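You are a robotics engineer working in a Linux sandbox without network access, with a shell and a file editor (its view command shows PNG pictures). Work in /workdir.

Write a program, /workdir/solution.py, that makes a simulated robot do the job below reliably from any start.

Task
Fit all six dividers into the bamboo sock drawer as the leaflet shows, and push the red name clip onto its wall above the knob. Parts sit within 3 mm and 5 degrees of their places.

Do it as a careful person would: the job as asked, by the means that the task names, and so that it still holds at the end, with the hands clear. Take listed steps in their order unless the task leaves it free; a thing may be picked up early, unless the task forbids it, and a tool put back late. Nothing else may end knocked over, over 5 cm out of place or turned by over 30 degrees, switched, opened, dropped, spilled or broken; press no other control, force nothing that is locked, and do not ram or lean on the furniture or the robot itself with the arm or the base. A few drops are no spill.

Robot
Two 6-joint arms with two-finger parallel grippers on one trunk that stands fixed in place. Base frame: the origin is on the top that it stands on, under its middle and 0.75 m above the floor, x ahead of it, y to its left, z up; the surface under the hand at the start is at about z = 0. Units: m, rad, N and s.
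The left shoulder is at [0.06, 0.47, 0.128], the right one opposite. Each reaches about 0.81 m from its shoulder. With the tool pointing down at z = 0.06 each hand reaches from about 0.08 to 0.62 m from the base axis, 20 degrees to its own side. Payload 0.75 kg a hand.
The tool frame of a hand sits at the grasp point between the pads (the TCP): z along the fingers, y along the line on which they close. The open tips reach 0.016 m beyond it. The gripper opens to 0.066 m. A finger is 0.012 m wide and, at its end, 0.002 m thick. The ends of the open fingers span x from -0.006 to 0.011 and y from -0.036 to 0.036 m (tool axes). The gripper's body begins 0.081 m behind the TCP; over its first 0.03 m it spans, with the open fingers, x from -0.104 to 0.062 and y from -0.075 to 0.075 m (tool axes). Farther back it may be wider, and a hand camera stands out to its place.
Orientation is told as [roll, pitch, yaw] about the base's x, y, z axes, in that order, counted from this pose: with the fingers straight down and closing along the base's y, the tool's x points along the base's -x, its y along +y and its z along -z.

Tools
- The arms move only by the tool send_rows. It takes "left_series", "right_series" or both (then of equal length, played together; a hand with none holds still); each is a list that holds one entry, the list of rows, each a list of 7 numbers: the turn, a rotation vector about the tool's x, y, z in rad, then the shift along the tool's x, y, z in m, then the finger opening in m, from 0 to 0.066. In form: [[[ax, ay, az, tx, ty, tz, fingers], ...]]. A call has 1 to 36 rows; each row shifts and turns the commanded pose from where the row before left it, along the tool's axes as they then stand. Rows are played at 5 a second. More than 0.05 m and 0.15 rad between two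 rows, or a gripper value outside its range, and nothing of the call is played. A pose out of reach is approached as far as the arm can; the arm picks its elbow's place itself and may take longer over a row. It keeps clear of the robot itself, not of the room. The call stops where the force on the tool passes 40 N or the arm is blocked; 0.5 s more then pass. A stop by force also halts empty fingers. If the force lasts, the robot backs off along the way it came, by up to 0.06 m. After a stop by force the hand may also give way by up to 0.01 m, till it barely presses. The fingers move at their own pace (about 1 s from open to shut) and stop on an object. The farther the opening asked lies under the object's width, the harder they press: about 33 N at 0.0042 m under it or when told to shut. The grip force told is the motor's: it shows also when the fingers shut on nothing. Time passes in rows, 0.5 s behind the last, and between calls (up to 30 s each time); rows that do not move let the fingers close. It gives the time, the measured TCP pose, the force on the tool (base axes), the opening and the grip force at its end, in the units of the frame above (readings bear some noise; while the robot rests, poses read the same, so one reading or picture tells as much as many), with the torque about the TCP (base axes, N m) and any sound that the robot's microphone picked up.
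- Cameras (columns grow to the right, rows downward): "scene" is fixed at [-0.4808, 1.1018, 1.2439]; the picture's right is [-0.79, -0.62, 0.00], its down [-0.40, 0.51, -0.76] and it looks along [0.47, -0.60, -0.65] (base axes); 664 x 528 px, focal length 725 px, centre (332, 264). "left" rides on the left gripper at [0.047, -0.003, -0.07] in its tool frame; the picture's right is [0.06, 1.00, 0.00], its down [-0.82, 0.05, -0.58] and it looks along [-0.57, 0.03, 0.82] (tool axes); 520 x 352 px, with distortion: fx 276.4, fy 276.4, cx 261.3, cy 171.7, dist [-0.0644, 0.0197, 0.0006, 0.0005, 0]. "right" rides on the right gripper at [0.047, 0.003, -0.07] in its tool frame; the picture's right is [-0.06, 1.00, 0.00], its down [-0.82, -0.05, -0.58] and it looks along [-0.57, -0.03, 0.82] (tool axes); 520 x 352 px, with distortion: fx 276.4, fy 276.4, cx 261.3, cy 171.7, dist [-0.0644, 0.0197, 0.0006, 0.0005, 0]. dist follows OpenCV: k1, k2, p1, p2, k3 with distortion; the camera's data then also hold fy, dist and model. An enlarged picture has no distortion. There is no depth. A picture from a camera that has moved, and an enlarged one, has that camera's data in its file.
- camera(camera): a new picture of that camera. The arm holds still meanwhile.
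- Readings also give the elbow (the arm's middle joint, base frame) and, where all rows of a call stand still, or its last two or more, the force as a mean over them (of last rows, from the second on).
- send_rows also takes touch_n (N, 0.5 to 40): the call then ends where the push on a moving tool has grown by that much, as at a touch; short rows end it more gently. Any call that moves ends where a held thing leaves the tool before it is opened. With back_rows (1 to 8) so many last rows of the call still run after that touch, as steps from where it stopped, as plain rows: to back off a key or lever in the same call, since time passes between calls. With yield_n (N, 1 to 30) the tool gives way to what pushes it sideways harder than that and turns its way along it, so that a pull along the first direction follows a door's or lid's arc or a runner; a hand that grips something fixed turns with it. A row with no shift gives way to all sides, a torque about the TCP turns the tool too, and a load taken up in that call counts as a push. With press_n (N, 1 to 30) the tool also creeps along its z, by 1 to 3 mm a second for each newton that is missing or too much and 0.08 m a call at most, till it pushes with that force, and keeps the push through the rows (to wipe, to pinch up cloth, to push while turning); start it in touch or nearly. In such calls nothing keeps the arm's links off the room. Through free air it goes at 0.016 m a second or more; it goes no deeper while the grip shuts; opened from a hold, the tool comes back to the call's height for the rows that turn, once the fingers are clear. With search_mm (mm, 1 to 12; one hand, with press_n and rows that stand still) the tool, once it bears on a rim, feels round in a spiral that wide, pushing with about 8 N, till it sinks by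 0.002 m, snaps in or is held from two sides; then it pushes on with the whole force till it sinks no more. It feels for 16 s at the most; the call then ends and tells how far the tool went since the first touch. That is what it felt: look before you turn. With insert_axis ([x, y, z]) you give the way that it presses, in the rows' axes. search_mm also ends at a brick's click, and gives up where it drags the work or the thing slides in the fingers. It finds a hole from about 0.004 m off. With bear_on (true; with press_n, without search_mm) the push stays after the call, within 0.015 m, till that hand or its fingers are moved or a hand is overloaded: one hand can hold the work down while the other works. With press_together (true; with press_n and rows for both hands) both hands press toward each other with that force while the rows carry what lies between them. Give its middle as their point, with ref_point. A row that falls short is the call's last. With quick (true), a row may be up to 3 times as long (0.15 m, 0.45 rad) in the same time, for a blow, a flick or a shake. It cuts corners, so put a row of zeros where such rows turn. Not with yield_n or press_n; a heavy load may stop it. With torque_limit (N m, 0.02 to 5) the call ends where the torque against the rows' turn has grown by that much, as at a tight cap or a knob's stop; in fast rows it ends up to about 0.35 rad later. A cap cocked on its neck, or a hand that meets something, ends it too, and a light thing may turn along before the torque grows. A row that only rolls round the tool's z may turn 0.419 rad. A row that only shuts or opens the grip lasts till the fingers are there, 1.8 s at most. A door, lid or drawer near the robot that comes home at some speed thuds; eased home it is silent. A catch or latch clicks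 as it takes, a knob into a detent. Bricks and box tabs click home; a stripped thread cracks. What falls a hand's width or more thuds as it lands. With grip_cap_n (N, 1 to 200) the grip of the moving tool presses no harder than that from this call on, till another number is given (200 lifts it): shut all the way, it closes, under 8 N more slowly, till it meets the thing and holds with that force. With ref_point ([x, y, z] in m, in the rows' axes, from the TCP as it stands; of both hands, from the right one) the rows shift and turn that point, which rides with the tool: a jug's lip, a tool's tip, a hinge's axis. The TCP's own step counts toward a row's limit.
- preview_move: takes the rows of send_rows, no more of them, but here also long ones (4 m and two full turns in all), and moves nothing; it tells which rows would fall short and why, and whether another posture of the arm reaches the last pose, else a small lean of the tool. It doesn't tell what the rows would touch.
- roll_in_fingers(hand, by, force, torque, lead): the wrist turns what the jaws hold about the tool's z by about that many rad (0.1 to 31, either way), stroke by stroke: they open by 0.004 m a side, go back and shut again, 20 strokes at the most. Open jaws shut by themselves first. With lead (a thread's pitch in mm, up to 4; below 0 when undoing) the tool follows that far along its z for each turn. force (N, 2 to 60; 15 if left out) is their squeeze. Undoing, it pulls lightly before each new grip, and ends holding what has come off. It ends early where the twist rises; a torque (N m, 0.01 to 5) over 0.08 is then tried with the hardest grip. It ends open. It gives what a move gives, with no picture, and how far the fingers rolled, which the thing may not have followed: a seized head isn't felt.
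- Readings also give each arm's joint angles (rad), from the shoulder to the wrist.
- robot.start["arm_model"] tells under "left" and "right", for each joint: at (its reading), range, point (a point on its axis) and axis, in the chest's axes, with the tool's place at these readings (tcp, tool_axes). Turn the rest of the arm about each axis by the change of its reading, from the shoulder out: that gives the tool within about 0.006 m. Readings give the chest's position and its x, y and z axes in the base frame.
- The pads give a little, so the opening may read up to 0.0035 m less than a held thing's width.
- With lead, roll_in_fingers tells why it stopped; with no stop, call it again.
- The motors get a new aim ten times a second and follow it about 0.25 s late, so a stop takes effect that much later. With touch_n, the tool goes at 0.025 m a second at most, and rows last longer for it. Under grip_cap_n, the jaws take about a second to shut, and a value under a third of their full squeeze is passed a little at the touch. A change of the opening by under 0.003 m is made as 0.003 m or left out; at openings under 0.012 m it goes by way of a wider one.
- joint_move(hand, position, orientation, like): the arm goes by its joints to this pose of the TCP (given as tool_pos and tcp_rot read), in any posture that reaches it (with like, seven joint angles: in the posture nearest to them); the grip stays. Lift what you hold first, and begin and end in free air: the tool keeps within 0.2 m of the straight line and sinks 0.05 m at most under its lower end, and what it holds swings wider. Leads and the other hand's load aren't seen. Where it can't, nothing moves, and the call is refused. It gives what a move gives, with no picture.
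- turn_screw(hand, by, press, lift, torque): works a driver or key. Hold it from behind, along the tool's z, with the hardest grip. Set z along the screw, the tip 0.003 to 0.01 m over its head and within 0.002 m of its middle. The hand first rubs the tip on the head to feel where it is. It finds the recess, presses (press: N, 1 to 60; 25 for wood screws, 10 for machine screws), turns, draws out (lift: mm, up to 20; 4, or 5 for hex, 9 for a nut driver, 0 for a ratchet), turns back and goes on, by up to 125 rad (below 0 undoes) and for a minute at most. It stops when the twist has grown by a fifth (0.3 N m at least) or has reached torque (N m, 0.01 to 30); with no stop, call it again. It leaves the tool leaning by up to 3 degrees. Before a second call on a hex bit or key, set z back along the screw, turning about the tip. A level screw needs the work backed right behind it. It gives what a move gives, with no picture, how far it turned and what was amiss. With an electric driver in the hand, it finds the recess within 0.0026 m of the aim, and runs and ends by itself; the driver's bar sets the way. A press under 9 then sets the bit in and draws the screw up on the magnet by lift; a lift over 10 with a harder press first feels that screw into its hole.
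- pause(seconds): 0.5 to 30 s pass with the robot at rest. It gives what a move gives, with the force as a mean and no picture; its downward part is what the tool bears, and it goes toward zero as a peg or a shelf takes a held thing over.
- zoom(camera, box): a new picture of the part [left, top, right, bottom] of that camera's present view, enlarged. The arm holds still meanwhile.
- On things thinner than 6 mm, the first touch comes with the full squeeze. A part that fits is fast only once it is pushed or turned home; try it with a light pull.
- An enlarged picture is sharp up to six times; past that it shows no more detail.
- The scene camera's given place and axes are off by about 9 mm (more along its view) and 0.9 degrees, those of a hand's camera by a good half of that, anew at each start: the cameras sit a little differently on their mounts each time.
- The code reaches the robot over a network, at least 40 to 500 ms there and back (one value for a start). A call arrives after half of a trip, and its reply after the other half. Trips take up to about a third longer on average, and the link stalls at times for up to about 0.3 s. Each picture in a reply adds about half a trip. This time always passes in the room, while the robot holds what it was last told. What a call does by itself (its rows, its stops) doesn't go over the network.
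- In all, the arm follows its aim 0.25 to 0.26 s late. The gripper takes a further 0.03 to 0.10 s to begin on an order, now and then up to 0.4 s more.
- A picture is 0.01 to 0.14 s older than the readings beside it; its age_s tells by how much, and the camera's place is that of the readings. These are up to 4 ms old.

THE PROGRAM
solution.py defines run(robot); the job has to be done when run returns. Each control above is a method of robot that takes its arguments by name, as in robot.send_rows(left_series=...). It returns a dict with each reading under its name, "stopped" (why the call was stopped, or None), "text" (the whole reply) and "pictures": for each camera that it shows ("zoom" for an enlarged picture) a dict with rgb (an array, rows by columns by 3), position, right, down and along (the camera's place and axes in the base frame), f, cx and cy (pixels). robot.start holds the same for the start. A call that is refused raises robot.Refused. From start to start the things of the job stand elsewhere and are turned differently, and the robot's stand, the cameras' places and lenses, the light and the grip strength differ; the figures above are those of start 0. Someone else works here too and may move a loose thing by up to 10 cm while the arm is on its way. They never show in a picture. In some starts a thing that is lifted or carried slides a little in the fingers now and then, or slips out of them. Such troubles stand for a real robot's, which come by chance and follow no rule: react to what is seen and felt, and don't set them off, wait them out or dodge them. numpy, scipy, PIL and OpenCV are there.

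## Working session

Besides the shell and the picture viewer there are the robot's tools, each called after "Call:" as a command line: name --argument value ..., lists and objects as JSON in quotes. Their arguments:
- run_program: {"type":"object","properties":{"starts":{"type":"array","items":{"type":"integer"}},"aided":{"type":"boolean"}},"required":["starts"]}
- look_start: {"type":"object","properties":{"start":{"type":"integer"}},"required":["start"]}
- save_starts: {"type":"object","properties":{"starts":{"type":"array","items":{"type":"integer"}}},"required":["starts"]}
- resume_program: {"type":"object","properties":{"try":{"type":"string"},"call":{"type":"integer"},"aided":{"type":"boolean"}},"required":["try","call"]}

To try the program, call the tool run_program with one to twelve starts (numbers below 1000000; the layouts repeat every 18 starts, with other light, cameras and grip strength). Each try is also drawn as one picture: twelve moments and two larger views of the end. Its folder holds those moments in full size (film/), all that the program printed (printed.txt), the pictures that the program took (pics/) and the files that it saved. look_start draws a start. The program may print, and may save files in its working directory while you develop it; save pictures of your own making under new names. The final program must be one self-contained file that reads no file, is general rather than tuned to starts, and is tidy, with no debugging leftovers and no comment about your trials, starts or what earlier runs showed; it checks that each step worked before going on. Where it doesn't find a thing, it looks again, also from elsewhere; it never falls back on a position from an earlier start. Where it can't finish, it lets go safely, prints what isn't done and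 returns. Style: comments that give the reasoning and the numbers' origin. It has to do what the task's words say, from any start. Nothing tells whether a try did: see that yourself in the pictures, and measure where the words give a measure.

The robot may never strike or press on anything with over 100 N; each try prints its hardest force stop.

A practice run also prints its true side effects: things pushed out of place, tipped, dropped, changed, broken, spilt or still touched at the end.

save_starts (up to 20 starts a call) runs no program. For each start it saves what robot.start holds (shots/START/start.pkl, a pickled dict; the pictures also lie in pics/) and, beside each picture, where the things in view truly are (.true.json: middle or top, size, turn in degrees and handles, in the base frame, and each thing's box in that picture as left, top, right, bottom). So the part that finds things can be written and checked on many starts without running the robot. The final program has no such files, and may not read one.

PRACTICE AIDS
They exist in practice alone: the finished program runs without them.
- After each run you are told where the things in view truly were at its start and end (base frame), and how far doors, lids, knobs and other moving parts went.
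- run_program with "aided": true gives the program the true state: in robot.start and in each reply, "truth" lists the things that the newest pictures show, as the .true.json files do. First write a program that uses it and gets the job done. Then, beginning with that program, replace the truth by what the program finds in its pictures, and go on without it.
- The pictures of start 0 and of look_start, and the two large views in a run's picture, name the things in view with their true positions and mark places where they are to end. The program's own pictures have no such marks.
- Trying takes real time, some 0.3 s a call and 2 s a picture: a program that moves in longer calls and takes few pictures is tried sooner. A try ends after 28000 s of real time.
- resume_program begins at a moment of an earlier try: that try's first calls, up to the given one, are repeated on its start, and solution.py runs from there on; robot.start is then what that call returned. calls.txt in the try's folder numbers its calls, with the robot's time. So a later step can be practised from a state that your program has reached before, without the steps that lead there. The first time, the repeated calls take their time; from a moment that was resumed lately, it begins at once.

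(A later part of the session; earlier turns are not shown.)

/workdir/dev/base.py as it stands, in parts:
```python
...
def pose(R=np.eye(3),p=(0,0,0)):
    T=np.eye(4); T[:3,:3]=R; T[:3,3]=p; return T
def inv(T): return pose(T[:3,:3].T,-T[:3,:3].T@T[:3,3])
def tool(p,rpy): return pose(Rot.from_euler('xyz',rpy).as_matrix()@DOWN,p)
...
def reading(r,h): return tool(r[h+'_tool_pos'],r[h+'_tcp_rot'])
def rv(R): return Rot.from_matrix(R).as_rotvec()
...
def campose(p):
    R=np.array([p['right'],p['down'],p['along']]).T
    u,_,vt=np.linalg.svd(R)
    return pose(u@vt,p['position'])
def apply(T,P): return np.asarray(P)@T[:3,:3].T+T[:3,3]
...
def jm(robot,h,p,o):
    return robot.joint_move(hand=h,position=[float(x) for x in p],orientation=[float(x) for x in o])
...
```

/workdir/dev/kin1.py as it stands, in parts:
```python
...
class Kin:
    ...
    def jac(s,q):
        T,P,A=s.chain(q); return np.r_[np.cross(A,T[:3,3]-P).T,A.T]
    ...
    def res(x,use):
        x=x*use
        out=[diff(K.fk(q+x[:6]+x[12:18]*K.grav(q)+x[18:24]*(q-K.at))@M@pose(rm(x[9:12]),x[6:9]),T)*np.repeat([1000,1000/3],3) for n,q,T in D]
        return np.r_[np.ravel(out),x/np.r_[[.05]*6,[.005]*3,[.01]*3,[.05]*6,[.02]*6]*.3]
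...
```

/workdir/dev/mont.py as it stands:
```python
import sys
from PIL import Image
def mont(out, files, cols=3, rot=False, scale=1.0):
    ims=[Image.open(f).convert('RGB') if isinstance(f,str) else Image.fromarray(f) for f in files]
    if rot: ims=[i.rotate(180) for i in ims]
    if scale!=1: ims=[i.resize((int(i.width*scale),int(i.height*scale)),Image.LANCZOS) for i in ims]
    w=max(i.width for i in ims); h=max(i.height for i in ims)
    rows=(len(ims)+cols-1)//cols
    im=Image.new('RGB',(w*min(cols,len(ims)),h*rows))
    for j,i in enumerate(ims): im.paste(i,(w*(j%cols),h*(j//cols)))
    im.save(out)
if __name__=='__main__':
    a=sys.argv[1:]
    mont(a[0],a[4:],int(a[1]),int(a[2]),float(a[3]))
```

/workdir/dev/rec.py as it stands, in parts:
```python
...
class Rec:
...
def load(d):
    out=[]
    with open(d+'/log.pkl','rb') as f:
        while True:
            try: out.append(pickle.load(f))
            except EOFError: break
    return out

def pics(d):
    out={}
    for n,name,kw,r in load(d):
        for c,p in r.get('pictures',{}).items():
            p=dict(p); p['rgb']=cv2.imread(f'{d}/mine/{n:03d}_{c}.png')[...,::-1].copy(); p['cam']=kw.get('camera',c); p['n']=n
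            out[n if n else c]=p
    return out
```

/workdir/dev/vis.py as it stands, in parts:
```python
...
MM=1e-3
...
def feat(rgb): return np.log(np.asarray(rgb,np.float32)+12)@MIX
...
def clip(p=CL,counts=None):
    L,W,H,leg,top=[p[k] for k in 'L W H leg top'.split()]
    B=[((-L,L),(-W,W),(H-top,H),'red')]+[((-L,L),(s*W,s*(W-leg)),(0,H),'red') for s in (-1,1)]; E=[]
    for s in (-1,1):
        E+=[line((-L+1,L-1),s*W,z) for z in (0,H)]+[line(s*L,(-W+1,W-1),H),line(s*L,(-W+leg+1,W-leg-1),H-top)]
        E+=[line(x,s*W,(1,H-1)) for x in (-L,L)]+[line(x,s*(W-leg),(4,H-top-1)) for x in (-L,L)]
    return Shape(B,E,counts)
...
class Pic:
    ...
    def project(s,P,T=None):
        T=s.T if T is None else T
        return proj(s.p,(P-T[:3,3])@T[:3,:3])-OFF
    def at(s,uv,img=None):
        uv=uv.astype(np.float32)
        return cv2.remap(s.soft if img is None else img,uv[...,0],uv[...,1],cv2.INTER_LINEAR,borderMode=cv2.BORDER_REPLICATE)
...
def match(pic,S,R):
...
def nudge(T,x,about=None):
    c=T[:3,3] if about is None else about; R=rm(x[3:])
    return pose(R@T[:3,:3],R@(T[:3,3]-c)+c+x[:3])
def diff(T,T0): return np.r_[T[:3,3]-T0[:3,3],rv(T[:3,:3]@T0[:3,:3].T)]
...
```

```bash
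cd /workdir; cat > dev/fing1.py <<'EOF'
import sys; sys.path.insert(0,'/workdir/dev')
from kin1 import *
from mont import mont
np.set_printoptions(precision=2,suppress=True,linewidth=200)
F=np.array([[-16,1.0,-20],[-4,0,16],[6,0,16],[6,1.5,16],[20,14,-20]],float)
F0=F.copy()
def fout(pic,F,w):
    P=[];D=[];sg=[]
    for s in (-1,1):
        G=(F+[0,w*500,0])*[1,s,1]*MM
        for a,b,n in ((0,1,30),(1,2,10),(3,4,30)):
            t=np.linspace(.15,.85,n) if n==10 else np.linspace(.04,.96,n)
            P.append(G[a]+t[:,None]*(G[b]-G[a])); D.append(np.tile(G[b]-G[a],(n,1))); sg+= [s]*n
    P=np.concatenate(P);D=np.concatenate(D);sg=np.array(sg)
    uv=pic.project(P); t=pic.project(P+D*.01)-uv; t/=np.linalg.norm(t,axis=1)[:,None]
    n=np.c_[-t[:,1],t[:,0]]*-sg[:,None]
    return dict(P=P,uv=uv,n=n,e=np.tile([1.,0,0],(len(P),1)),size=np.full(len(P),.8))
groups=[]
P5=rec.pics('runs/005_start2')
for i in range(18):
    s=pickle.load(open(f'shots/{i}/start.pkl','rb'))
    for h in ('left','right'):
        K=Kin(s,h); M=inv(K.T0)@campose(s['pictures'][h])
        g=[(Pic(s['pictures'][h]),.066)]
        if i==2 and h=='left': g+=[(Pic(P5[18]),.066),(Pic(P5[89]),.030),(Pic(P5[92]),.012)]
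        pic=g[0][0]; best=(-1,)
        Y=feat(cv2.GaussianBlur(pic.soft,(0,0),1))[...,0]
        for dz in np.arange(-.012,.0121,.002):
            pic.T=M@pose(p=[0,0,dz]); S=fout(pic,F,.066); z=apply(inv(pic.T),S['P'])[:,2]
            d=np.mgrid[-12:12.1:.7,-12:12.1:.7].reshape(2,-1).T*MM
            uv=S['uv']-d[:,None]*(pic.f/z)[:,None]
            sc=np.clip(pic.at(uv+3*S['n'],Y)-pic.at(uv-3*S['n'],Y),-.3,.4).mean(1)
            if sc.max()>best[0]: best=(sc.max(),M@pose(p=[*d[sc.argmax()],dz]))
        for p,w in g: p.T=best[1].copy()
        groups.append((g,M))
ng=len(groups);N=6*ng+15
for R in (10,8,6,4,3,2,2,2):
    Js,offs,ws=[],[],[]
    for gi,(g,M) in enumerate(groups):
        for pic,w in g:
            S=fout(pic,F,w); off,wt=match(pic,S,R); G=jac(pic,S); J=np.zeros((len(wt),N))
            J[:,6*gi:6*gi+6]=-np.c_[G,np.cross(S['P']-pic.T[:3,3],G)]
            for k in range(15): J[:,6*ng+k]=((fout(pic,F+np.eye(15)[k].reshape(5,3),w)['P']-S['P'])*G).sum(1)
            Js.append(J);offs.append(off);ws.append(wt)
    J,off,w=map(np.concatenate,(Js,offs,ws))
    sig=np.r_[np.tile([.003]*3+[.006]*3,ng),[3,1,.01, 2,.02,.02, 2,.02,.02, 2,1,.02, 3,3,.01]]
    d=np.r_[np.ravel([diff(g[0][0].T,M) for g,M in groups]),(F-F0).ravel()]
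    x=np.zeros(N)
    for c in np.geomspace(R,max(R/4,.7),5):
        Wt=w/(1+((off-J@x)/c)**2)**2; A=J.T@(Wt[:,None]*J)+np.diag(sig**-2); x=np.linalg.solve(A,J.T@(Wt*off)-d/sig**2)
    for gi,(g,M) in enumerate(groups):
        for pic,_ in g: pic.T=nudge(pic.T,x[6*gi:6*gi+6])
    F+=x[-15:].reshape(5,3); res=off-J@x
print(F); D=np.array([diff(g[0][0].T,M) for g,M in groups])*1000; print(D.mean(0),D.std(0),abs(D).max(0)); print(D[4:6]); print(((w>0)&(abs(res)<1)).reshape(-1,140).mean(1),np.median(abs(res[w>0])))
print('mount in camera axes', (inv(groups[4][1])@groups[4][0][0][0].T)[:3,3]*1000, rv((inv(groups[4][1])@groups[4][0][0][0].T)[:3,:3])*1000)
EOF
python3 dev/fing1.py
```

```text
[[-14.47   3.35 -20.  ]
 [ -1.86  -0.01  16.  ]
 [  6.01  -0.    16.  ]
 [  7.94   0.44  16.  ]
 [ 14.71   4.36 -20.  ]]
[-0.15 -1.   -1.63  0.98 -0.4   0.02] [3.5  3.72 5.73 3.61 3.   4.33] [ 7.84 10.51 18.88  7.39  9.32  9.92]
[[-5.19  2.96  3.16 -7.25  2.72  0.39]
 [ 3.24 -0.39 -7.49  2.91  2.36  1.74]]
[0.94 0.44 0.95 0.47 0.91 0.93 0.86 0.71 0.95 0.51 0.99 0.96 0.99 0.91 0.47 0.96 0.53 0.95 0.96 0.96 1.   0.89 0.99 0.94 0.98 0.95 0.98 0.91 0.92 0.93 0.99 0.96 0.98 0.9  0.94 0.91 1.   0.94 0.94] 0.12236774952207864
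mount in camera axes [2.65 2.57 5.66] [2.27 5.84 4.57]
```

```bash
cd /workdir; python3 - <<'EOF'
s=open('dev/fing1.py').read()
s=s.replace("F=np.array([[-16,1.0,-20],[-4,0,16],[6,0,16],[6,1.5,16],[20,14,-20]],float)","F=np.array([[-14.5,3.3,-20],[-1.9,0,16],[7.9,0,16],[7.9,0.4,16],[16,8,-20]],float)")
s=s.replace("[3,1,.01, 2,.02,.02, 2,.02,.02, 2,1,.02, 3,3,.01]","[10,5,.01, 3,.02,.02, 2,.02,.02, 3,2,.02, 10,10,.01]")
s+='''
ims=[]
for gi,k in ((1,0),(3,0),(4,1),(4,2),(4,3),(6,0)):
    pic,w=groups[gi][0][k]; im=pic.rgb.copy()
    for uv in fout(pic,F,w)['uv']: cv2.circle(im,tuple(np.round(uv).astype(int)),1,(255,0,0),-1)
    ims.append(im)
mont('pics/a.png',ims,3)
'''
open('dev/fing1.py','w').write(s)
EOF
python3 dev/fing1.py
```

```text
[[-13.7    3.39 -20.  ]
 [ -1.01  -0.01  16.  ]
 [  7.83   0.    16.  ]
 [  9.01   1.53  16.  ]
 [ 16.1   17.56 -20.  ]]
[-0.05 -0.58  0.77  1.06  0.08 -0.24] [4.05 3.1  4.85 3.64 3.7  4.78] [ 8.27  5.73 14.92  7.75  9.29 12.31]
[[-4.3   3.13  3.18 -6.63  2.54  2.55]
 [ 3.93  0.05 -7.58  5.4   4.37  4.88]]
[0.93 0.93 0.89 0.95 0.88 0.98 0.96 0.93 1.   0.88 0.99 0.91 0.99 0.86 0.96 0.85 0.99 0.87 0.99 0.94 0.99 0.94 0.94 0.86 0.96 0.47 0.94 0.94 0.96 0.44 0.94 0.85 0.95 0.89 1.   0.86 0.47 0.94 1.  ] 0.07894456227821889
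mount in camera axes [2.87 1.84 5.18] [2.13 4.08 5.98]
```

View /workdir/pics/a.png

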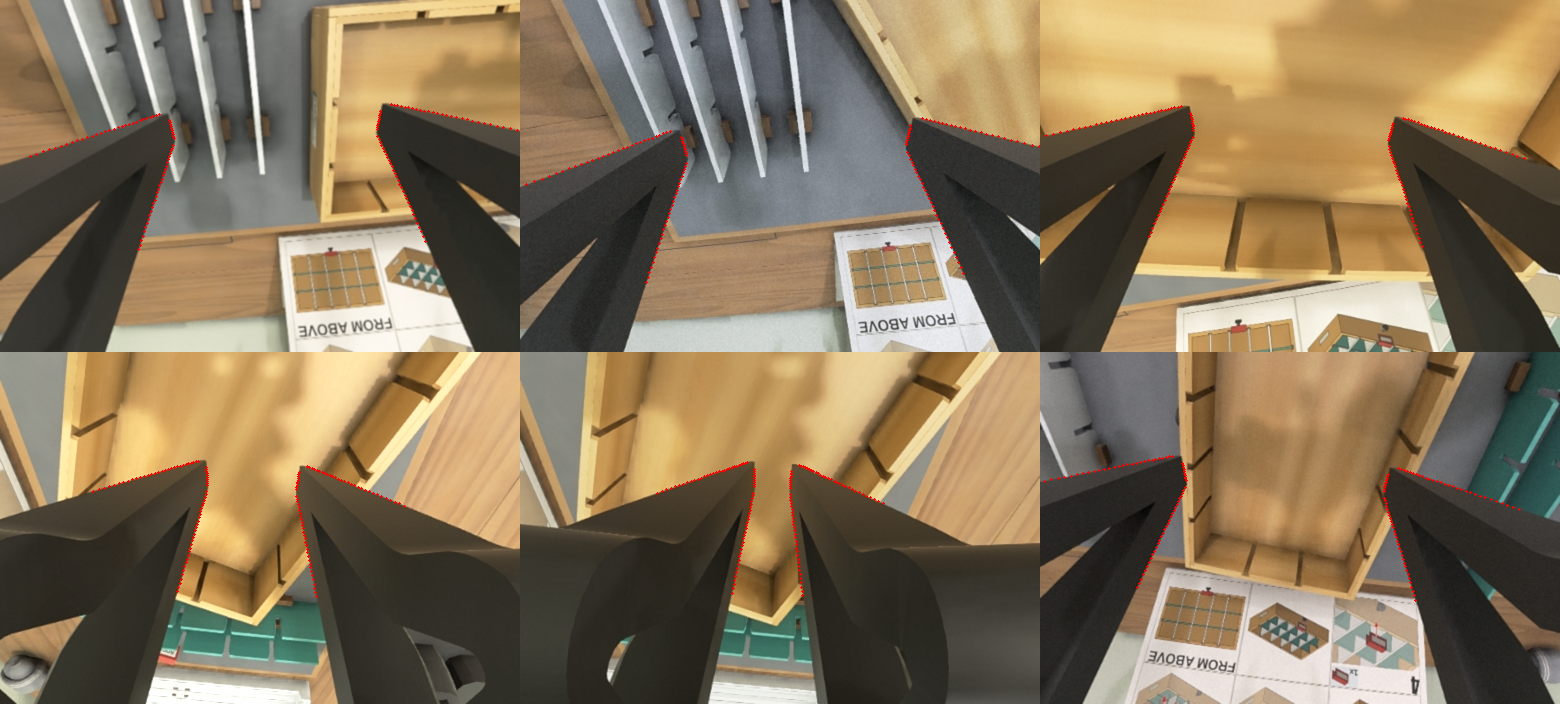

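```bash
cd /workdir; cat > solution.py <<'EOF'
import numpy as np, sys, time, pickle
sys.path.insert(0,'/workdir/dev')
from rec import Rec
from vis import *
np.set_printoptions(precision=1,suppress=True,linewidth=200)
def ry(a): c,s=np.cos(a),np.sin(a); return np.array([[c,0,s],[0,1,0],[-s,0,c]])
def rz(a): c,s=np.cos(a),np.sin(a); return np.array([[c,-s,0],[s,c,0],[0,0,1]])
UP=np.array([.0595,0,.3]); FORE=.3; HAND=.1997
def links(S,q):
    A=rz(q[0]); e=S+A@ry(q[1])@UP; B=A@ry(q[1]+q[2]); w=e+B[:,2]*FORE; R=B@rz(q[3])@ry(q[4])@rz(q[5])
    return e,w,pose(R,w+R[:,2]*HAND)
def ik(S,T):
    w=T[:3,3]-T[:3,2]*HAND-S; d=np.linalg.norm(w); u=np.linalg.norm(UP); b=np.arctan2(UP[0],UP[2])
    q0=np.arctan2(w[1],w[0]); q1=np.arccos(w[2]/d)-np.arccos((u*u+d*d-FORE**2)/(2*u*d))-b
    q2=np.arccos((d*d-u*u-FORE**2)/(2*u*FORE))+b
    R=(rz(q0)@ry(q1+q2)).T@T[:3,:3]
    return np.array([q0,q1,q2,np.arctan2(R[1,2],R[0,2]),np.arccos(R[2,2]),np.arctan2(R[2,1],-R[2,0])])
def run(robot):
    robot=Rec(robot); rng=np.random.default_rng(0)
    jm(robot,'right',[.25,-.42,.25],[0,0,0])
    r=jm(robot,'left',[.36,.15,.18],[0,0,0]); C=tool([.36,.15,.18],[0,0,0]); S=np.array([.06,.47,.1279])
    q=ik(S,reading(r,'left')); print(q*1000,r['left_joint angles'])
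    mid=np.array([0,22,8,0,0,0])*1e-3; band=np.array([4,19,12,4,5.5,4.5])*1e-3
    log=[]
    def go(T,n,tag,hold=2):
        nonlocal C,q
        q1=ik(S,T); t=np.arange(1,n+1)/n; t=t*t*(3-2*t)
        s=np.where(abs(q1-q)>.0008,np.sign(q1-q),0)
        Q=[q+(q1-q)*a-mid+band*s for a in t]; Q+=[Q[-1]]*hold+[q1-mid]
        rows=[]
        for x in Q:
            N=links(S,x)[2]; D=inv(C)@N; rows.append([*map(float,rv(D[:3,:3])),*map(float,D[:3,3]),.03]); C=N
        r=robot.send_rows(left_series=[rows]); q2=ik(S,reading(r,'left'))
        print(tag,'dq',(q1-q)*1000,'err',(q2-q1)*1000,'task',diff(reading(r,'left'),T)*1000,r['stopped'])
        log.append((tag,q,q1,q2,s,Q[-2])); q=q2
    for p,o in (([.36,.12,.14],[0,0,.5]),([.3,.25,.14],[0,0,1.2]),([.45,.12,.14],[0,0,.3]),([.39,.37,.14],[0,0,0]),([.4,.03,.14],[0,-.4,0])):
        T=tool(p,o); go(nudge(T,np.r_[0,0,.03,0,0,0]),20,'far  '); go(T,6,'down ')
        for k in range(2):
            go(T,2,'fix  ')
        T=nudge(T,np.r_[rng.normal(0,.002,2),0,0,0,rng.normal(0,.01)]); go(T,2,'small')
        T=nudge(T,np.r_[0,0,-.01,0,0,0]); go(T,5,'in   ')
        T=nudge(T,np.r_[0,0,.03,0,0,0]); go(T,6,'up   ')
    r=robot.pause(seconds=10); print('creep',(ik(S,reading(r,'left'))-q)*1000)
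    pickle.dump(log,open('mv.pkl','wb'))
EOF
```

```text
(no output)
```

Call:
run_program --starts '[2,3,4]' --aided true

```text
start 2: the program ran to its end; ended at 105 s after 38 calls; force stops 0; side effects: none; picture: runs/006_start2/film.png
truly, at the start (base frame, m): bamboo sock drawer middle [0.364, 0.107, 0.045], turned -110.0 degrees; long divider middle [0.392, 0.39, 0.038], turned 0.0 degrees; long divider middle [0.392, 0.335, 0.038], turned 0.0 degrees; short divider middle [0.352, -0.115, 0.038], turned 0.0 degrees; short divider middle [0.352, -0.16, 0.038], turned 0.0 degrees; short divider middle [0.352, -0.205, 0.038], turned 0.0 degrees; short divider middle [0.352, -0.25, 0.038], turned 0.0 degrees; red name clip middle [0.468, 0.482, 0.022], turned 160.0 degrees; grey work board middle [0.392, 0.11, 0.01], turned -90.0 degrees; sock drawer leaflet middle [0.704, 0.11, 0.133], turned -90.0 degrees; base tier left door middle [0.331, 0.587, 0.121], turned to 0.0 degrees (shut 0.0, open 150.0)
truly, at the end (base frame, m): bamboo sock drawer middle [0.364, 0.107, 0.045], turned -110.0 degrees; long divider middle [0.392, 0.39, 0.038], turned 0.0 degrees; long divider middle [0.392, 0.335, 0.038], turned 0.0 degrees; short divider middle [0.352, -0.115, 0.038], turned 0.0 degrees; short divider middle [0.352, -0.16, 0.038], turned 0.0 degrees; short divider middle [0.352, -0.205, 0.038], turned 0.0 degrees; short divider middle [0.352, -0.25, 0.038], turned 0.0 degrees; red name clip middle [0.468, 0.482, 0.022], turned 160.0 degrees; grey work board middle [0.392, 0.11, 0.01], turned -90.0 degrees; sponge middle [0.26, -0.57, 0.016]; sock drawer leaflet middle [0.704, 0.11, 0.133], turned -90.0 degrees; marker pen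 middle [0.35, -0.77, 0.009], turned -15.0 degrees
truly, parts that move: base tier left door turns from 0 (shut) to 150 (open) degrees: 0 at the start, 0 to 0 on the way, 0 at the end; base tier door frame turns from 0 (shut) to 90 (open) degrees: 90 at the start, 90 to 90 on the way, 90 at the end; base tier right door turns from 0 (shut) to 150 (open) degrees: 0 at the start, 0 to 0 on the way, 0 at the end
 [-0.5  5.6  2.2  0.5 -1.1  1.6] task [-0.2  0.  -3.6  4.9  4.6 -2. ] None
fix   dq [ 0.5 -5.6 -2.2 -0.5  1.1 -1.6] err [  0.1   5.1 -13.6  -0.3   4.    0.1] task [ 1.4 -1.3  1.4 -3.2 -3.1 -0. ] None
fix   dq [-0.1 -5.1 13.6  0.3 -4.  -0.1] err [ -0.5   6.  -14.2   2.7   8.9   1.6] task [ 1.  -0.5  1.1  2.5 -1.3 -2. ] None
small dq [ 6.5 -2.7  8.4 -2.7 -6.4 11.5] err [ 0.1  0.6 -5.4 -1.6  2.2  2.1] task [ 0.3 -0.6  1.3 -2.9 -0.9 -2. ] None
in    dq [ -0.1  -0.5  38.6   1.6 -35.5  -2.1] err [ 0.   0.1 -3.2  4.5  2.7 -7.1] task [ 0.7  0.6  0.9  3.1 -3.2  7. ] None
up    dq [  -0.     4.9 -105.6   -4.5  101.1    7.1] err [ -0.    8.2 -10.7   1.1   4.2   0. ] task [ 1.1 -0.7 -1.1  1.9  0.6  0. ] None
far   dq [ 431.2 -671.7  960.    -1.1 -290.   724.1] err [-2.2 -5.9 -5.6  0.6 -0.8 -1.3] task [  1.1  -1.    3.7  -3.  -12.   -1. ] None
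down  dq [  2.2  30.3  79.9  -0.6 -97.8   1.3] err [-2.3 -2.1  0.5 -0.3  2.6 -2.2] task [-0.9 -0.6  0.6  0.   1.   0. ] None
fix   dq [ 2.3  2.1 -0.5  0.3 -2.6  2.2] err [ 4.3 -2.7  0.8 -2.   1.3  4.9] task [-0.2  1.2  0.7 -2.   0.   0. ] None
fix   dq [-4.3  2.7 -0.8  2.  -1.3 -4.9] err [-1.6 -0.9 -5.2  3.1 -3.5 -2.5] task [  2.1  -0.6   1.8   0.  -10.    0. ] None
small dq [-4.  -5.6 13.  -3.1  2.2 -3.6] err [-2.5 -9.9  1.1 -1.2 -0.9 -1.7] task [-0.6 -1.   3.1 -4.  -9.  -0.4] None
in    dq [  2.5  20.2  21.7   1.2 -32.1   1.7] err [ 0.8 -0.4  1.9  2.  -0.9  0.6] task [-0.2  0.7 -0.4  2.   0.  -0.4] None
up    dq [ -0.8 -27.3 -73.2  -2.   99.8  -0.6] err [ -3.6 -10.6  -5.7   0.   -0.5  -3.2] task [  0.8  -1.6   5.3  -5.  -16.   -0.5] None
far   dq [-729.9  610.2 -848.1  347.1   52.8 -758.6] err [ 0.3  4.3 -4.5 -2.1  4.7 -2. ] task [-0.1 -0.1 -1.2  1.8  4.   3.8] None
down  dq [ -0.3  -0.5  97.9   9.8 -96.1 -32.3] err [ 0.3 -0.8 -5.5  1.2  4.8 -2.5] task [ 0.5  0.1  2.2 -1.8 -2.   4.2] None
fix   dq [-0.3  0.8  5.5 -1.2 -4.8  2.5] err [ 0.4 -0.1 -1.4 -4.8  5.8  2.2] task [-0.9  0.5  0.   1.8  6.   0.8] None
fix   dq [-0.4  0.1  1.4  4.8 -5.8 -2.2] err [ 0.4  0.1 -2.3 -4.5  7.2  0.5] task [-0.9  0.6  0.2  1.8  6.   2.8] None
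small dq [ -7.7 -11.9  22.6   4.4 -16.9   1.5] err [-1.3 11.  -6.2  1.4  1.5  1. ] task [ 0.3 -1.3 -3.9  6.5  1.9 -1.8] None
in    dq [  1.3  -6.8  32.6   1.9 -30.2 -12.2] err [ 1.3  5.3 -3.6 -0.3  1.8 -2.5] task [ 0.8  0.  -1.8  1.9  2.   4.2] None
up    dq [ -1.3 -14.2 -81.6  -8.6  86.4  36.3] err [-3.3 11.3 -8.8 -1.5  3.1 -0.3] task [-0.9 -2.5 -3.4  3.7  3.9 -2. ] None
creep [ 1.8 -2.5  4.3  0.2 -1.6 -0.8]

start 3: the program ran to its end; ended at 105 s after 38 calls; force stops 0; side effects: none; picture: runs/006_start3/film.png
truly, at the start (base frame, m): bamboo sock drawer middle [0.371, 0.121, 0.045], turned -7.0 degrees; long divider middle [0.392, 0.39, 0.038], turned 0.0 degrees; long divider middle [0.392, 0.335, 0.038], turned 0.0 degrees; short divider middle [0.352, -0.115, 0.038], turned 0.0 degrees; short divider middle [0.352, -0.16, 0.038], turned 0.0 degrees; short divider middle [0.352, -0.205, 0.038], turned 0.0 degrees; short divider middle [0.352, -0.25, 0.038], turned 0.0 degrees; red name clip middle [0.356, 0.455, 0.022], turned -102.0 degrees; grey work board middle [0.392, 0.11, 0.01], turned -90.0 degrees; sock drawer leaflet middle [0.711, 0.136, 0.133], turned -92.0 degrees; base tier front snap bead middle [0.38, 0.58, 0.217], slid to 0.0 (shut 0.0, open 0.004)
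truly, at the end (base frame, m): bamboo sock drawer middle [0.371, 0.121, 0.045], turned -7.0 degrees; long divider middle [0.392, 0.39, 0.038], turned 0.0 degrees; long divider middle [0.392, 0.335, 0.038], turned 0.0 degrees; short divider middle [0.352, -0.115, 0.038], turned 0.0 degrees; short divider middle [0.352, -0.16, 0.038], turned 0.0 degrees; short divider middle [0.352, -0.205, 0.038], turned 0.0 degrees; short divider middle [0.352, -0.25, 0.038], turned 0.0 degrees; red name clip middle [0.356, 0.455, 0.022], turned -102.0 degrees; grey work board middle [0.392, 0.11, 0.01], turned -90.0 degrees; sponge middle [0.26, -0.57, 0.016]; sock drawer leaflet middle [0.711, 0.136, 0.133], turned -92.0 degrees; marker pen middle [0.35, -0.77, 0.009], turned -15.0 degrees
truly, parts that move: base tier front snap bead slides from 0 (shut) to 4 (open) mm: 0 at the start, 0 to 0 on the way, 0 at the end; base tier door frame turns from 0 (shut) to 90 (open) degrees: 90 at the start, 90 to 90 on the way, 90 at the end; base tier left door turns from 0 (shut) to 150 (open) degrees: 0 at the start, 0 to 0 on the way, 0 at the end; base tier right door turns from 0 (shut) to 150 (open) degrees: 0 at the start, 0 to 0 on the way, 0 at the end
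-113.9   -1.3] err [ 0.9  3.6  5.8 -0.  -3.5 -1.1] task [ 0.   0.6 -3.6  3.9  4.3  2. ] None
fix   dq [-0.9 -3.6 -5.8  0.   3.5  1.1] err [-1.7  2.1 -1.4  2.6 -2.3  3.3] task [ 0.3 -0.8 -0.7  0.9 -2.9 -5. ] None
fix   dq [ 1.7 -2.1  1.4 -2.6  2.3 -3.3] err [-1.6  2.8  2.1  1.9  2.1 -3.5] task [-0.9  0.2 -2.1  6.1  4.   2. ] None
small dq [ 7.6  0.5 -7.9 -1.9  0.4 16.6] err [ 3.6 -1.3 -8.4 -1.5 -2.3  2.5] task [ 2.6 -0.2  3.2 -9.1 -8.   1. ] None
in    dq [ -3.6   1.4  41.5   1.5 -30.9  -2.5] err [  0.5  14.9 -13.8   2.    5.9   0.5] task [ 1.7 -0.6 -3.7  6.1  3.9  0. ] None
up    dq [ -0.5  -9.9 -95.1  -2.   98.   -0.5] err [-0.1  1.6 -2.8  0.7 -1.6 -0.1] task [ 0.7 -0.5  0.  -1.3 -2.5  0. ] None
far   dq [ 431.2 -665.1  952.    -0.7 -284.2  724.2] err [  1.4 -11.    4.8   0.6  -6.1   3.3] task [ -0.3   0.7   2.4  -3.  -12.   -2. ] None
down  dq [ -1.4  35.3  69.6  -0.6 -92.6  -3.3] err [-1.2 -2.4  2.2  0.6 -1.7 -1.4] task [-0.4 -0.2  0.2  0.  -2.   0. ] None
fix   dq [ 1.2  2.4 -2.2 -0.6  1.7  1.4] err [ 1.3  2.2 -7.5  1.2  1.5  0.9] task [ 2.   0.1  1.4  0.  -4.   0. ] None
fix   dq [-1.3 -2.2  7.5 -1.2 -1.5 -0.9] err [-1.7 -8.3  1.6  1.7 -5.4 -2.2] task [  0.4  -0.4   2.4  -2.  -12.   -0. ] None
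small dq [-3.9  1.8  6.1 -1.7  4.1 -3.9] err [ 0.8  0.1  3.3 -1.2  0.4  2.6] task [-1.   0.3 -1.   0.   4.  -1.4] None
in    dq [ -0.8  10.1  19.4   1.2 -33.4  -2.6] err [ 0.8  4.1 -2.8  1.4  1.2  1.8] task [ 0.7  0.3 -0.6  2.   2.  -1.4] None
up    dq [ -0.8 -31.7 -68.5  -1.4  97.7  -1.8] err [-1.8 -8.2 -7.1  0.9 -1.2  0.5] task [  1.6  -1.    4.9  -4.  -16.   -2.4] None
far   dq [-731.7  607.8 -846.8  346.2   53.5 -762.2] err [ 0.7  7.4 -2.4 -3.7 -3.7  1.5] task [ 0.4 -1.4 -3.4  0.   4.  -2. ] None
down  dq [ -0.7  -3.5  95.8  11.5 -87.7 -35.8] err [ 1.4  2.7 -8.6 -3.6 -0.1  6.1] task [ 1.  -1.4  1.2 -4.6  0.  -3.9] None
fix   dq [-1.4 -2.7  8.6  3.6  0.1 -6.1] err [ 0.5  1.8  0.7 -0.2 -3.1  1.6] task [ 0.4 -0.3 -1.1  0.  -0.  -2. ] None
fix   dq [-0.5 -1.8 -0.7  0.2  3.1 -1.6] err [ 2.   0.9 -0.8 -2.8 -1.   0.7] task [ 0.6  0.1 -0.4 -1.8  2.   1.2] None
small dq [ -9.3 -12.8  21.    2.7  -8.7   1.3] err [ 2.9  6.   7.7 -3.2 -8.5  8.8] task [ 0.7  0.5 -5.8  6.6  5.9 -7.8] None
in    dq [ -2.9  -1.8  18.6   6.5 -20.2 -19.9] err [ 0.   1.2 -3.4 -1.4 -2.3  4.5] task [ 0.4 -1.2  0.5 -2.8 -1.  -4.7] None
up    dq [ -0.  -10.  -81.8  -7.5  90.5  29.3] err [ 0.2  3.7  5.2 -4.4 -5.   1.5] task [-0.6 -0.5 -3.9  1.9  6.  -2.8] None
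creep [-0.2 -1.8  3.8 -0.2 -0.4 -0.8]

start 4: the program ran to its end; ended at 109 s after 38 calls; force stops 0; side effects: none; picture: runs/006_start4/film.png
truly, at the start (base frame, m): bamboo sock drawer middle [0.353, 0.159, 0.045], turned 164.0 degrees; long divider middle [0.392, 0.39, 0.038], turned 0.0 degrees; long divider middle [0.392, 0.335, 0.038], turned 0.0 degrees; short divider middle [0.352, -0.115, 0.038], turned 0.0 degrees; short divider middle [0.352, -0.16, 0.038], turned 0.0 degrees; short divider middle [0.352, -0.205, 0.038], turned 0.0 degrees; short divider middle [0.352, -0.25, 0.038], turned 0.0 degrees; red name clip middle [0.415, 0.49, 0.022], turned -55.0 degrees; grey work board middle [0.392, 0.11, 0.01], turned -90.0 degrees; sock drawer leaflet middle [0.714, 0.103, 0.133], turned -90.0 degrees; base tier left door middle [0.331, 0.587, 0.121], turned to 0.0 degrees (shut 0.0, open 150.0)
truly, at the end (base frame, m): bamboo sock drawer middle [0.353, 0.159, 0.045], turned 164.0 degrees; long divider middle [0.392, 0.39, 0.038], turned 0.0 degrees; long divider middle [0.392, 0.335, 0.038], turned 0.0 degrees; short divider middle [0.352, -0.115, 0.038], turned 0.0 degrees; short divider middle [0.352, -0.16, 0.038], turned 0.0 degrees; short divider middle [0.352, -0.205, 0.038], turned 0.0 degrees; short divider middle [0.352, -0.25, 0.038], turned 0.0 degrees; red name clip middle [0.415, 0.49, 0.022], turned -55.0 degrees; grey work board middle [0.392, 0.11, 0.01], turned -90.0 degrees; sponge middle [0.26, -0.57, 0.016]; sock drawer leaflet middle [0.714, 0.103, 0.133], turned -90.0 degrees; marker pen middle [0.35, -0.77, 0.009], turned -15.0 degrees
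truly, parts that move: base tier left door turns from 0 (shut) to 150 (open) degrees: 0 at the start, 0 to 0 on the way, 0 at the end; base tier door frame turns from 0 (shut) to 90 (open) degrees: 90 at the start, 90 to 90 on the way, 90 at the end; base tier right door turns from 0 (shut) to 150 (open) degrees: 0 at the start, 0 to 0 on the way, 0 at the end
7.6  121.2   -1.1 -109.6    2.6] err [-0.9  9.8  2.5 -5.2 -3.4  0.1] task [-0.8 -1.3 -5.9  2.1 10.1 -1. ] None
fix   dq [ 0.9 -9.8 -2.5  5.2  3.4 -0.1] err [  3.4   9.8 -10.1   0.9   5.6   1.4] task [ 2.   0.8 -2.1  4.2  3.4  2. ] None
fix   dq [-3.4 -9.8 10.1 -0.9 -5.6 -1.4] err [-1.1  5.9  2.7 -1.7 -1.7 -3.1] task [-0.7 -0.6 -3.9  3.3  6.3  2. ] None
small dq [ 7.1 -2.6 -8.5  1.7  4.2 16.1] err [ 2.5  4.3 -6.1  2.8  2.5  2.5] task [ 1.8  0.9 -0.4  2.5 -1.3  0. ] None
in    dq [ -2.5  -4.2  39.3  -2.8 -35.8  -2.5] err [-1.8  4.2  4.  -2.4 -4.4  0.2] task [-0.9 -1.1 -3.4  0.8  4.4 -2. ] None
up    dq [   1.8    0.8 -112.9    2.4  108.3   -0.2] err [ 1.   4.1 -8.6  1.1  6.2  1.1] task [0.8 0.3 0.4 1.9 0.6 0. ] None
far   dq [ 430.1 -667.6  957.8   -1.1 -291.9  723. ] err [ 1.1 -5.2 -1.7 -2.8 -1.2 -0.3] task [ 0.4 -0.3  2.3 -5.  -7.   2. ] None
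down  dq [ -1.1  29.5  76.1   2.8 -97.4   0.3] err [ 1.3 -6.   3.7 -2.   1.7  4.9] task [-1.4  0.5  1.  -2.   0.  -3. ] None
fix   dq [-1.3  6.  -3.7  2.  -1.7 -4.9] err [-0.1 -5.6 -4.4  0.7  0.8  1.7] task [ 1.  -0.2  3.2 -2.  -9.  -2. ] None
fix   dq [ 0.1  5.6  4.4 -0.7 -0.8 -1.7] err [-1.2 -4.9  3.4  2.   2.1 -5.8] task [-1.4  0.4  0.7  2.   0.   4. ] None
small dq [-4.4 -1.6  4.3 -2.  -3.3 -0.3] err [-2.1 -9.4  5.3 -2.5 -1.8  3.1] task [-1.6 -0.8  1.7 -4.  -5.  -4.4] None
in    dq [  2.1  19.7  17.4   2.5 -31.2  -3.1] err [ 2.5 -6.9  4.1 -0.8 -1.6  0.2] task [-0.7  0.9  1.2 -2.  -4.   2.6] None
up    dq [ -2.5 -20.7 -75.4   0.8 100.5  -0.2] err [-4.3 -9.1 -3.3  1.7  0.4 -2.3] task [  0.1  -1.3   4.1  -2.  -12.   -2.4] None
far   dq [-729.1  608.7 -850.5  345.4   52.  -759.4] err [-1.   1.2 -4.3 -0.8  5.9 -4.4] task [-0.7 -0.1  0.5 -0.   2.   5. ] None
down  dq [  1.    2.7  97.7   8.6 -97.3 -29.9] err [ 1.1  1.1  2.2 -0.4 -0.1 -1.8] task [ 0.2  0.7 -1.4  1.8  2.   2.8] None
fix   dq [-1.1 -1.1 -2.2  0.4  0.1  1.8] err [-3.   1.1  1.2 -1.6 -1.3 -5. ] task [-1.6 -1.2 -1.1 -1.8  2.   1.2] None
fix   dq [ 3.  -1.1 -1.2  1.6  1.3  5. ] err [ 1.1 -1.8  1.5 -1.1  2.6  1.4] task [-0.1  1.   0.3  1.8  2.   0.8] None
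small dq [ -8.3 -10.1  18.8   1.  -12.2   0.6] err [-1.3  4.7 10.5 -0.6 -5.3 -0. ] task [-1.3  0.4 -6.   8.4  5.9 -3.1] None
in    dq [  1.3  -0.5  15.8   3.9 -23.3 -11.1] err [ 2.6  0.7  7.1 -0.4 -3.2 -0.4] task [ 0.6  1.6 -2.7  3.7  3.   2. ] None
up    dq [ -2.6  -9.5 -92.3  -8.5  91.4  34.2] err [-3.2  2.3  5.6 -1.5 -7.  -5.7] task [-1.5 -1.6 -3.  -1.8  2.  -0.3] None
creep [-0.1 -0.1 -8.8  1.6 12.6  0.7]
```

```bash
cd /workdir; cat > dev/mv1.py <<'EOF'
import pickle,numpy as np,sys
sys.path.insert(0,'/workdir/runs/006_start2')
from solution import links
np.set_printoptions(precision=1,suppress=True,linewidth=200)
S=np.array([.06,.47,.128])
for st in (2,3,4):
    L=pickle.load(open(f'runs/006_start{st}/mv.pkl','rb'))
    print(st)
    for j in range(6):
        X=[];y=[]
        for tag,q,q1,q2,s,c in L:
            if abs(q1-q)[j]>.008 and abs(q2-q)[j]>.004:
                e,w,T=links(S,q2); r=np.hypot(*(w-S)[:2])-.45
                X.append([1,-s[j],r*10,-s[j]*r*10]); y.append((q2-c)[j]*1000)
        X=np.array(X);y=np.array(y); b=np.linalg.solve(X.T@X+.01*np.eye(4),X.T@y); print('  j',j,len(y),'mid,band,dmid,dband',b,'res',round((y-X@b).std(),1))
EOF
python3 dev/mv1.py
```

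```text
2
  j 0 5 mid,band,dmid,dband [ 1.   3.4  1.1 -1.1] res 0.9
  j 1 14 mid,band,dmid,dband [23.2 17.3  6.2  1.9] res 1.4
  j 2 22 mid,band,dmid,dband [ 2.9  8.8 -1.9 -0.1] res 3.0
  j 3 3 mid,band,dmid,dband [ 0.   1.8 -1.6  2.7] res 1.3
  j 4 20 mid,band,dmid,dband [ 2.6  3.9  1.8 -0.2] res 2.4
  j 5 10 mid,band,dmid,dband [-0.5  3.2  1.4 -0.8] res 1.6
3
  j 0 6 mid,band,dmid,dband [ 1.2  3.8 -0.   1.2] res 1.0
  j 1 17 mid,band,dmid,dband [22.3 17.4  5.8  2.9] res 2.8
  j 2 22 mid,band,dmid,dband [ 5.8  9.9 -0.4  2.6] res 4.9
  j 3 2 mid,band,dmid,dband [-2.7  2.7 -1.8  1.8] res 0.1
  j 4 20 mid,band,dmid,dband [-0.9  4.5  0.4  0.8] res 3.6
  j 5 9 mid,band,dmid,dband [2.6 4.7 0.6 1.4] res 1.2
4
  j 0 6 mid,band,dmid,dband [ 0.4  3.2 -0.6 -0.7] res 0.1
  j 1 15 mid,band,dmid,dband [21.  21.   5.3  3.2] res 2.6
  j 2 24 mid,band,dmid,dband [ 8.5  8.5  0.1 -1.4] res 3.4
  j 3 3 mid,band,dmid,dband [-0.7  2.6 -0.5  1.6] res 0.2
  j 4 20 mid,band,dmid,dband [-0.6  3.8 -0.1 -1.1] res 2.9
  j 5 10 mid,band,dmid,dband [-0.9  5.  -0.7 -0. ] res 2.6
```

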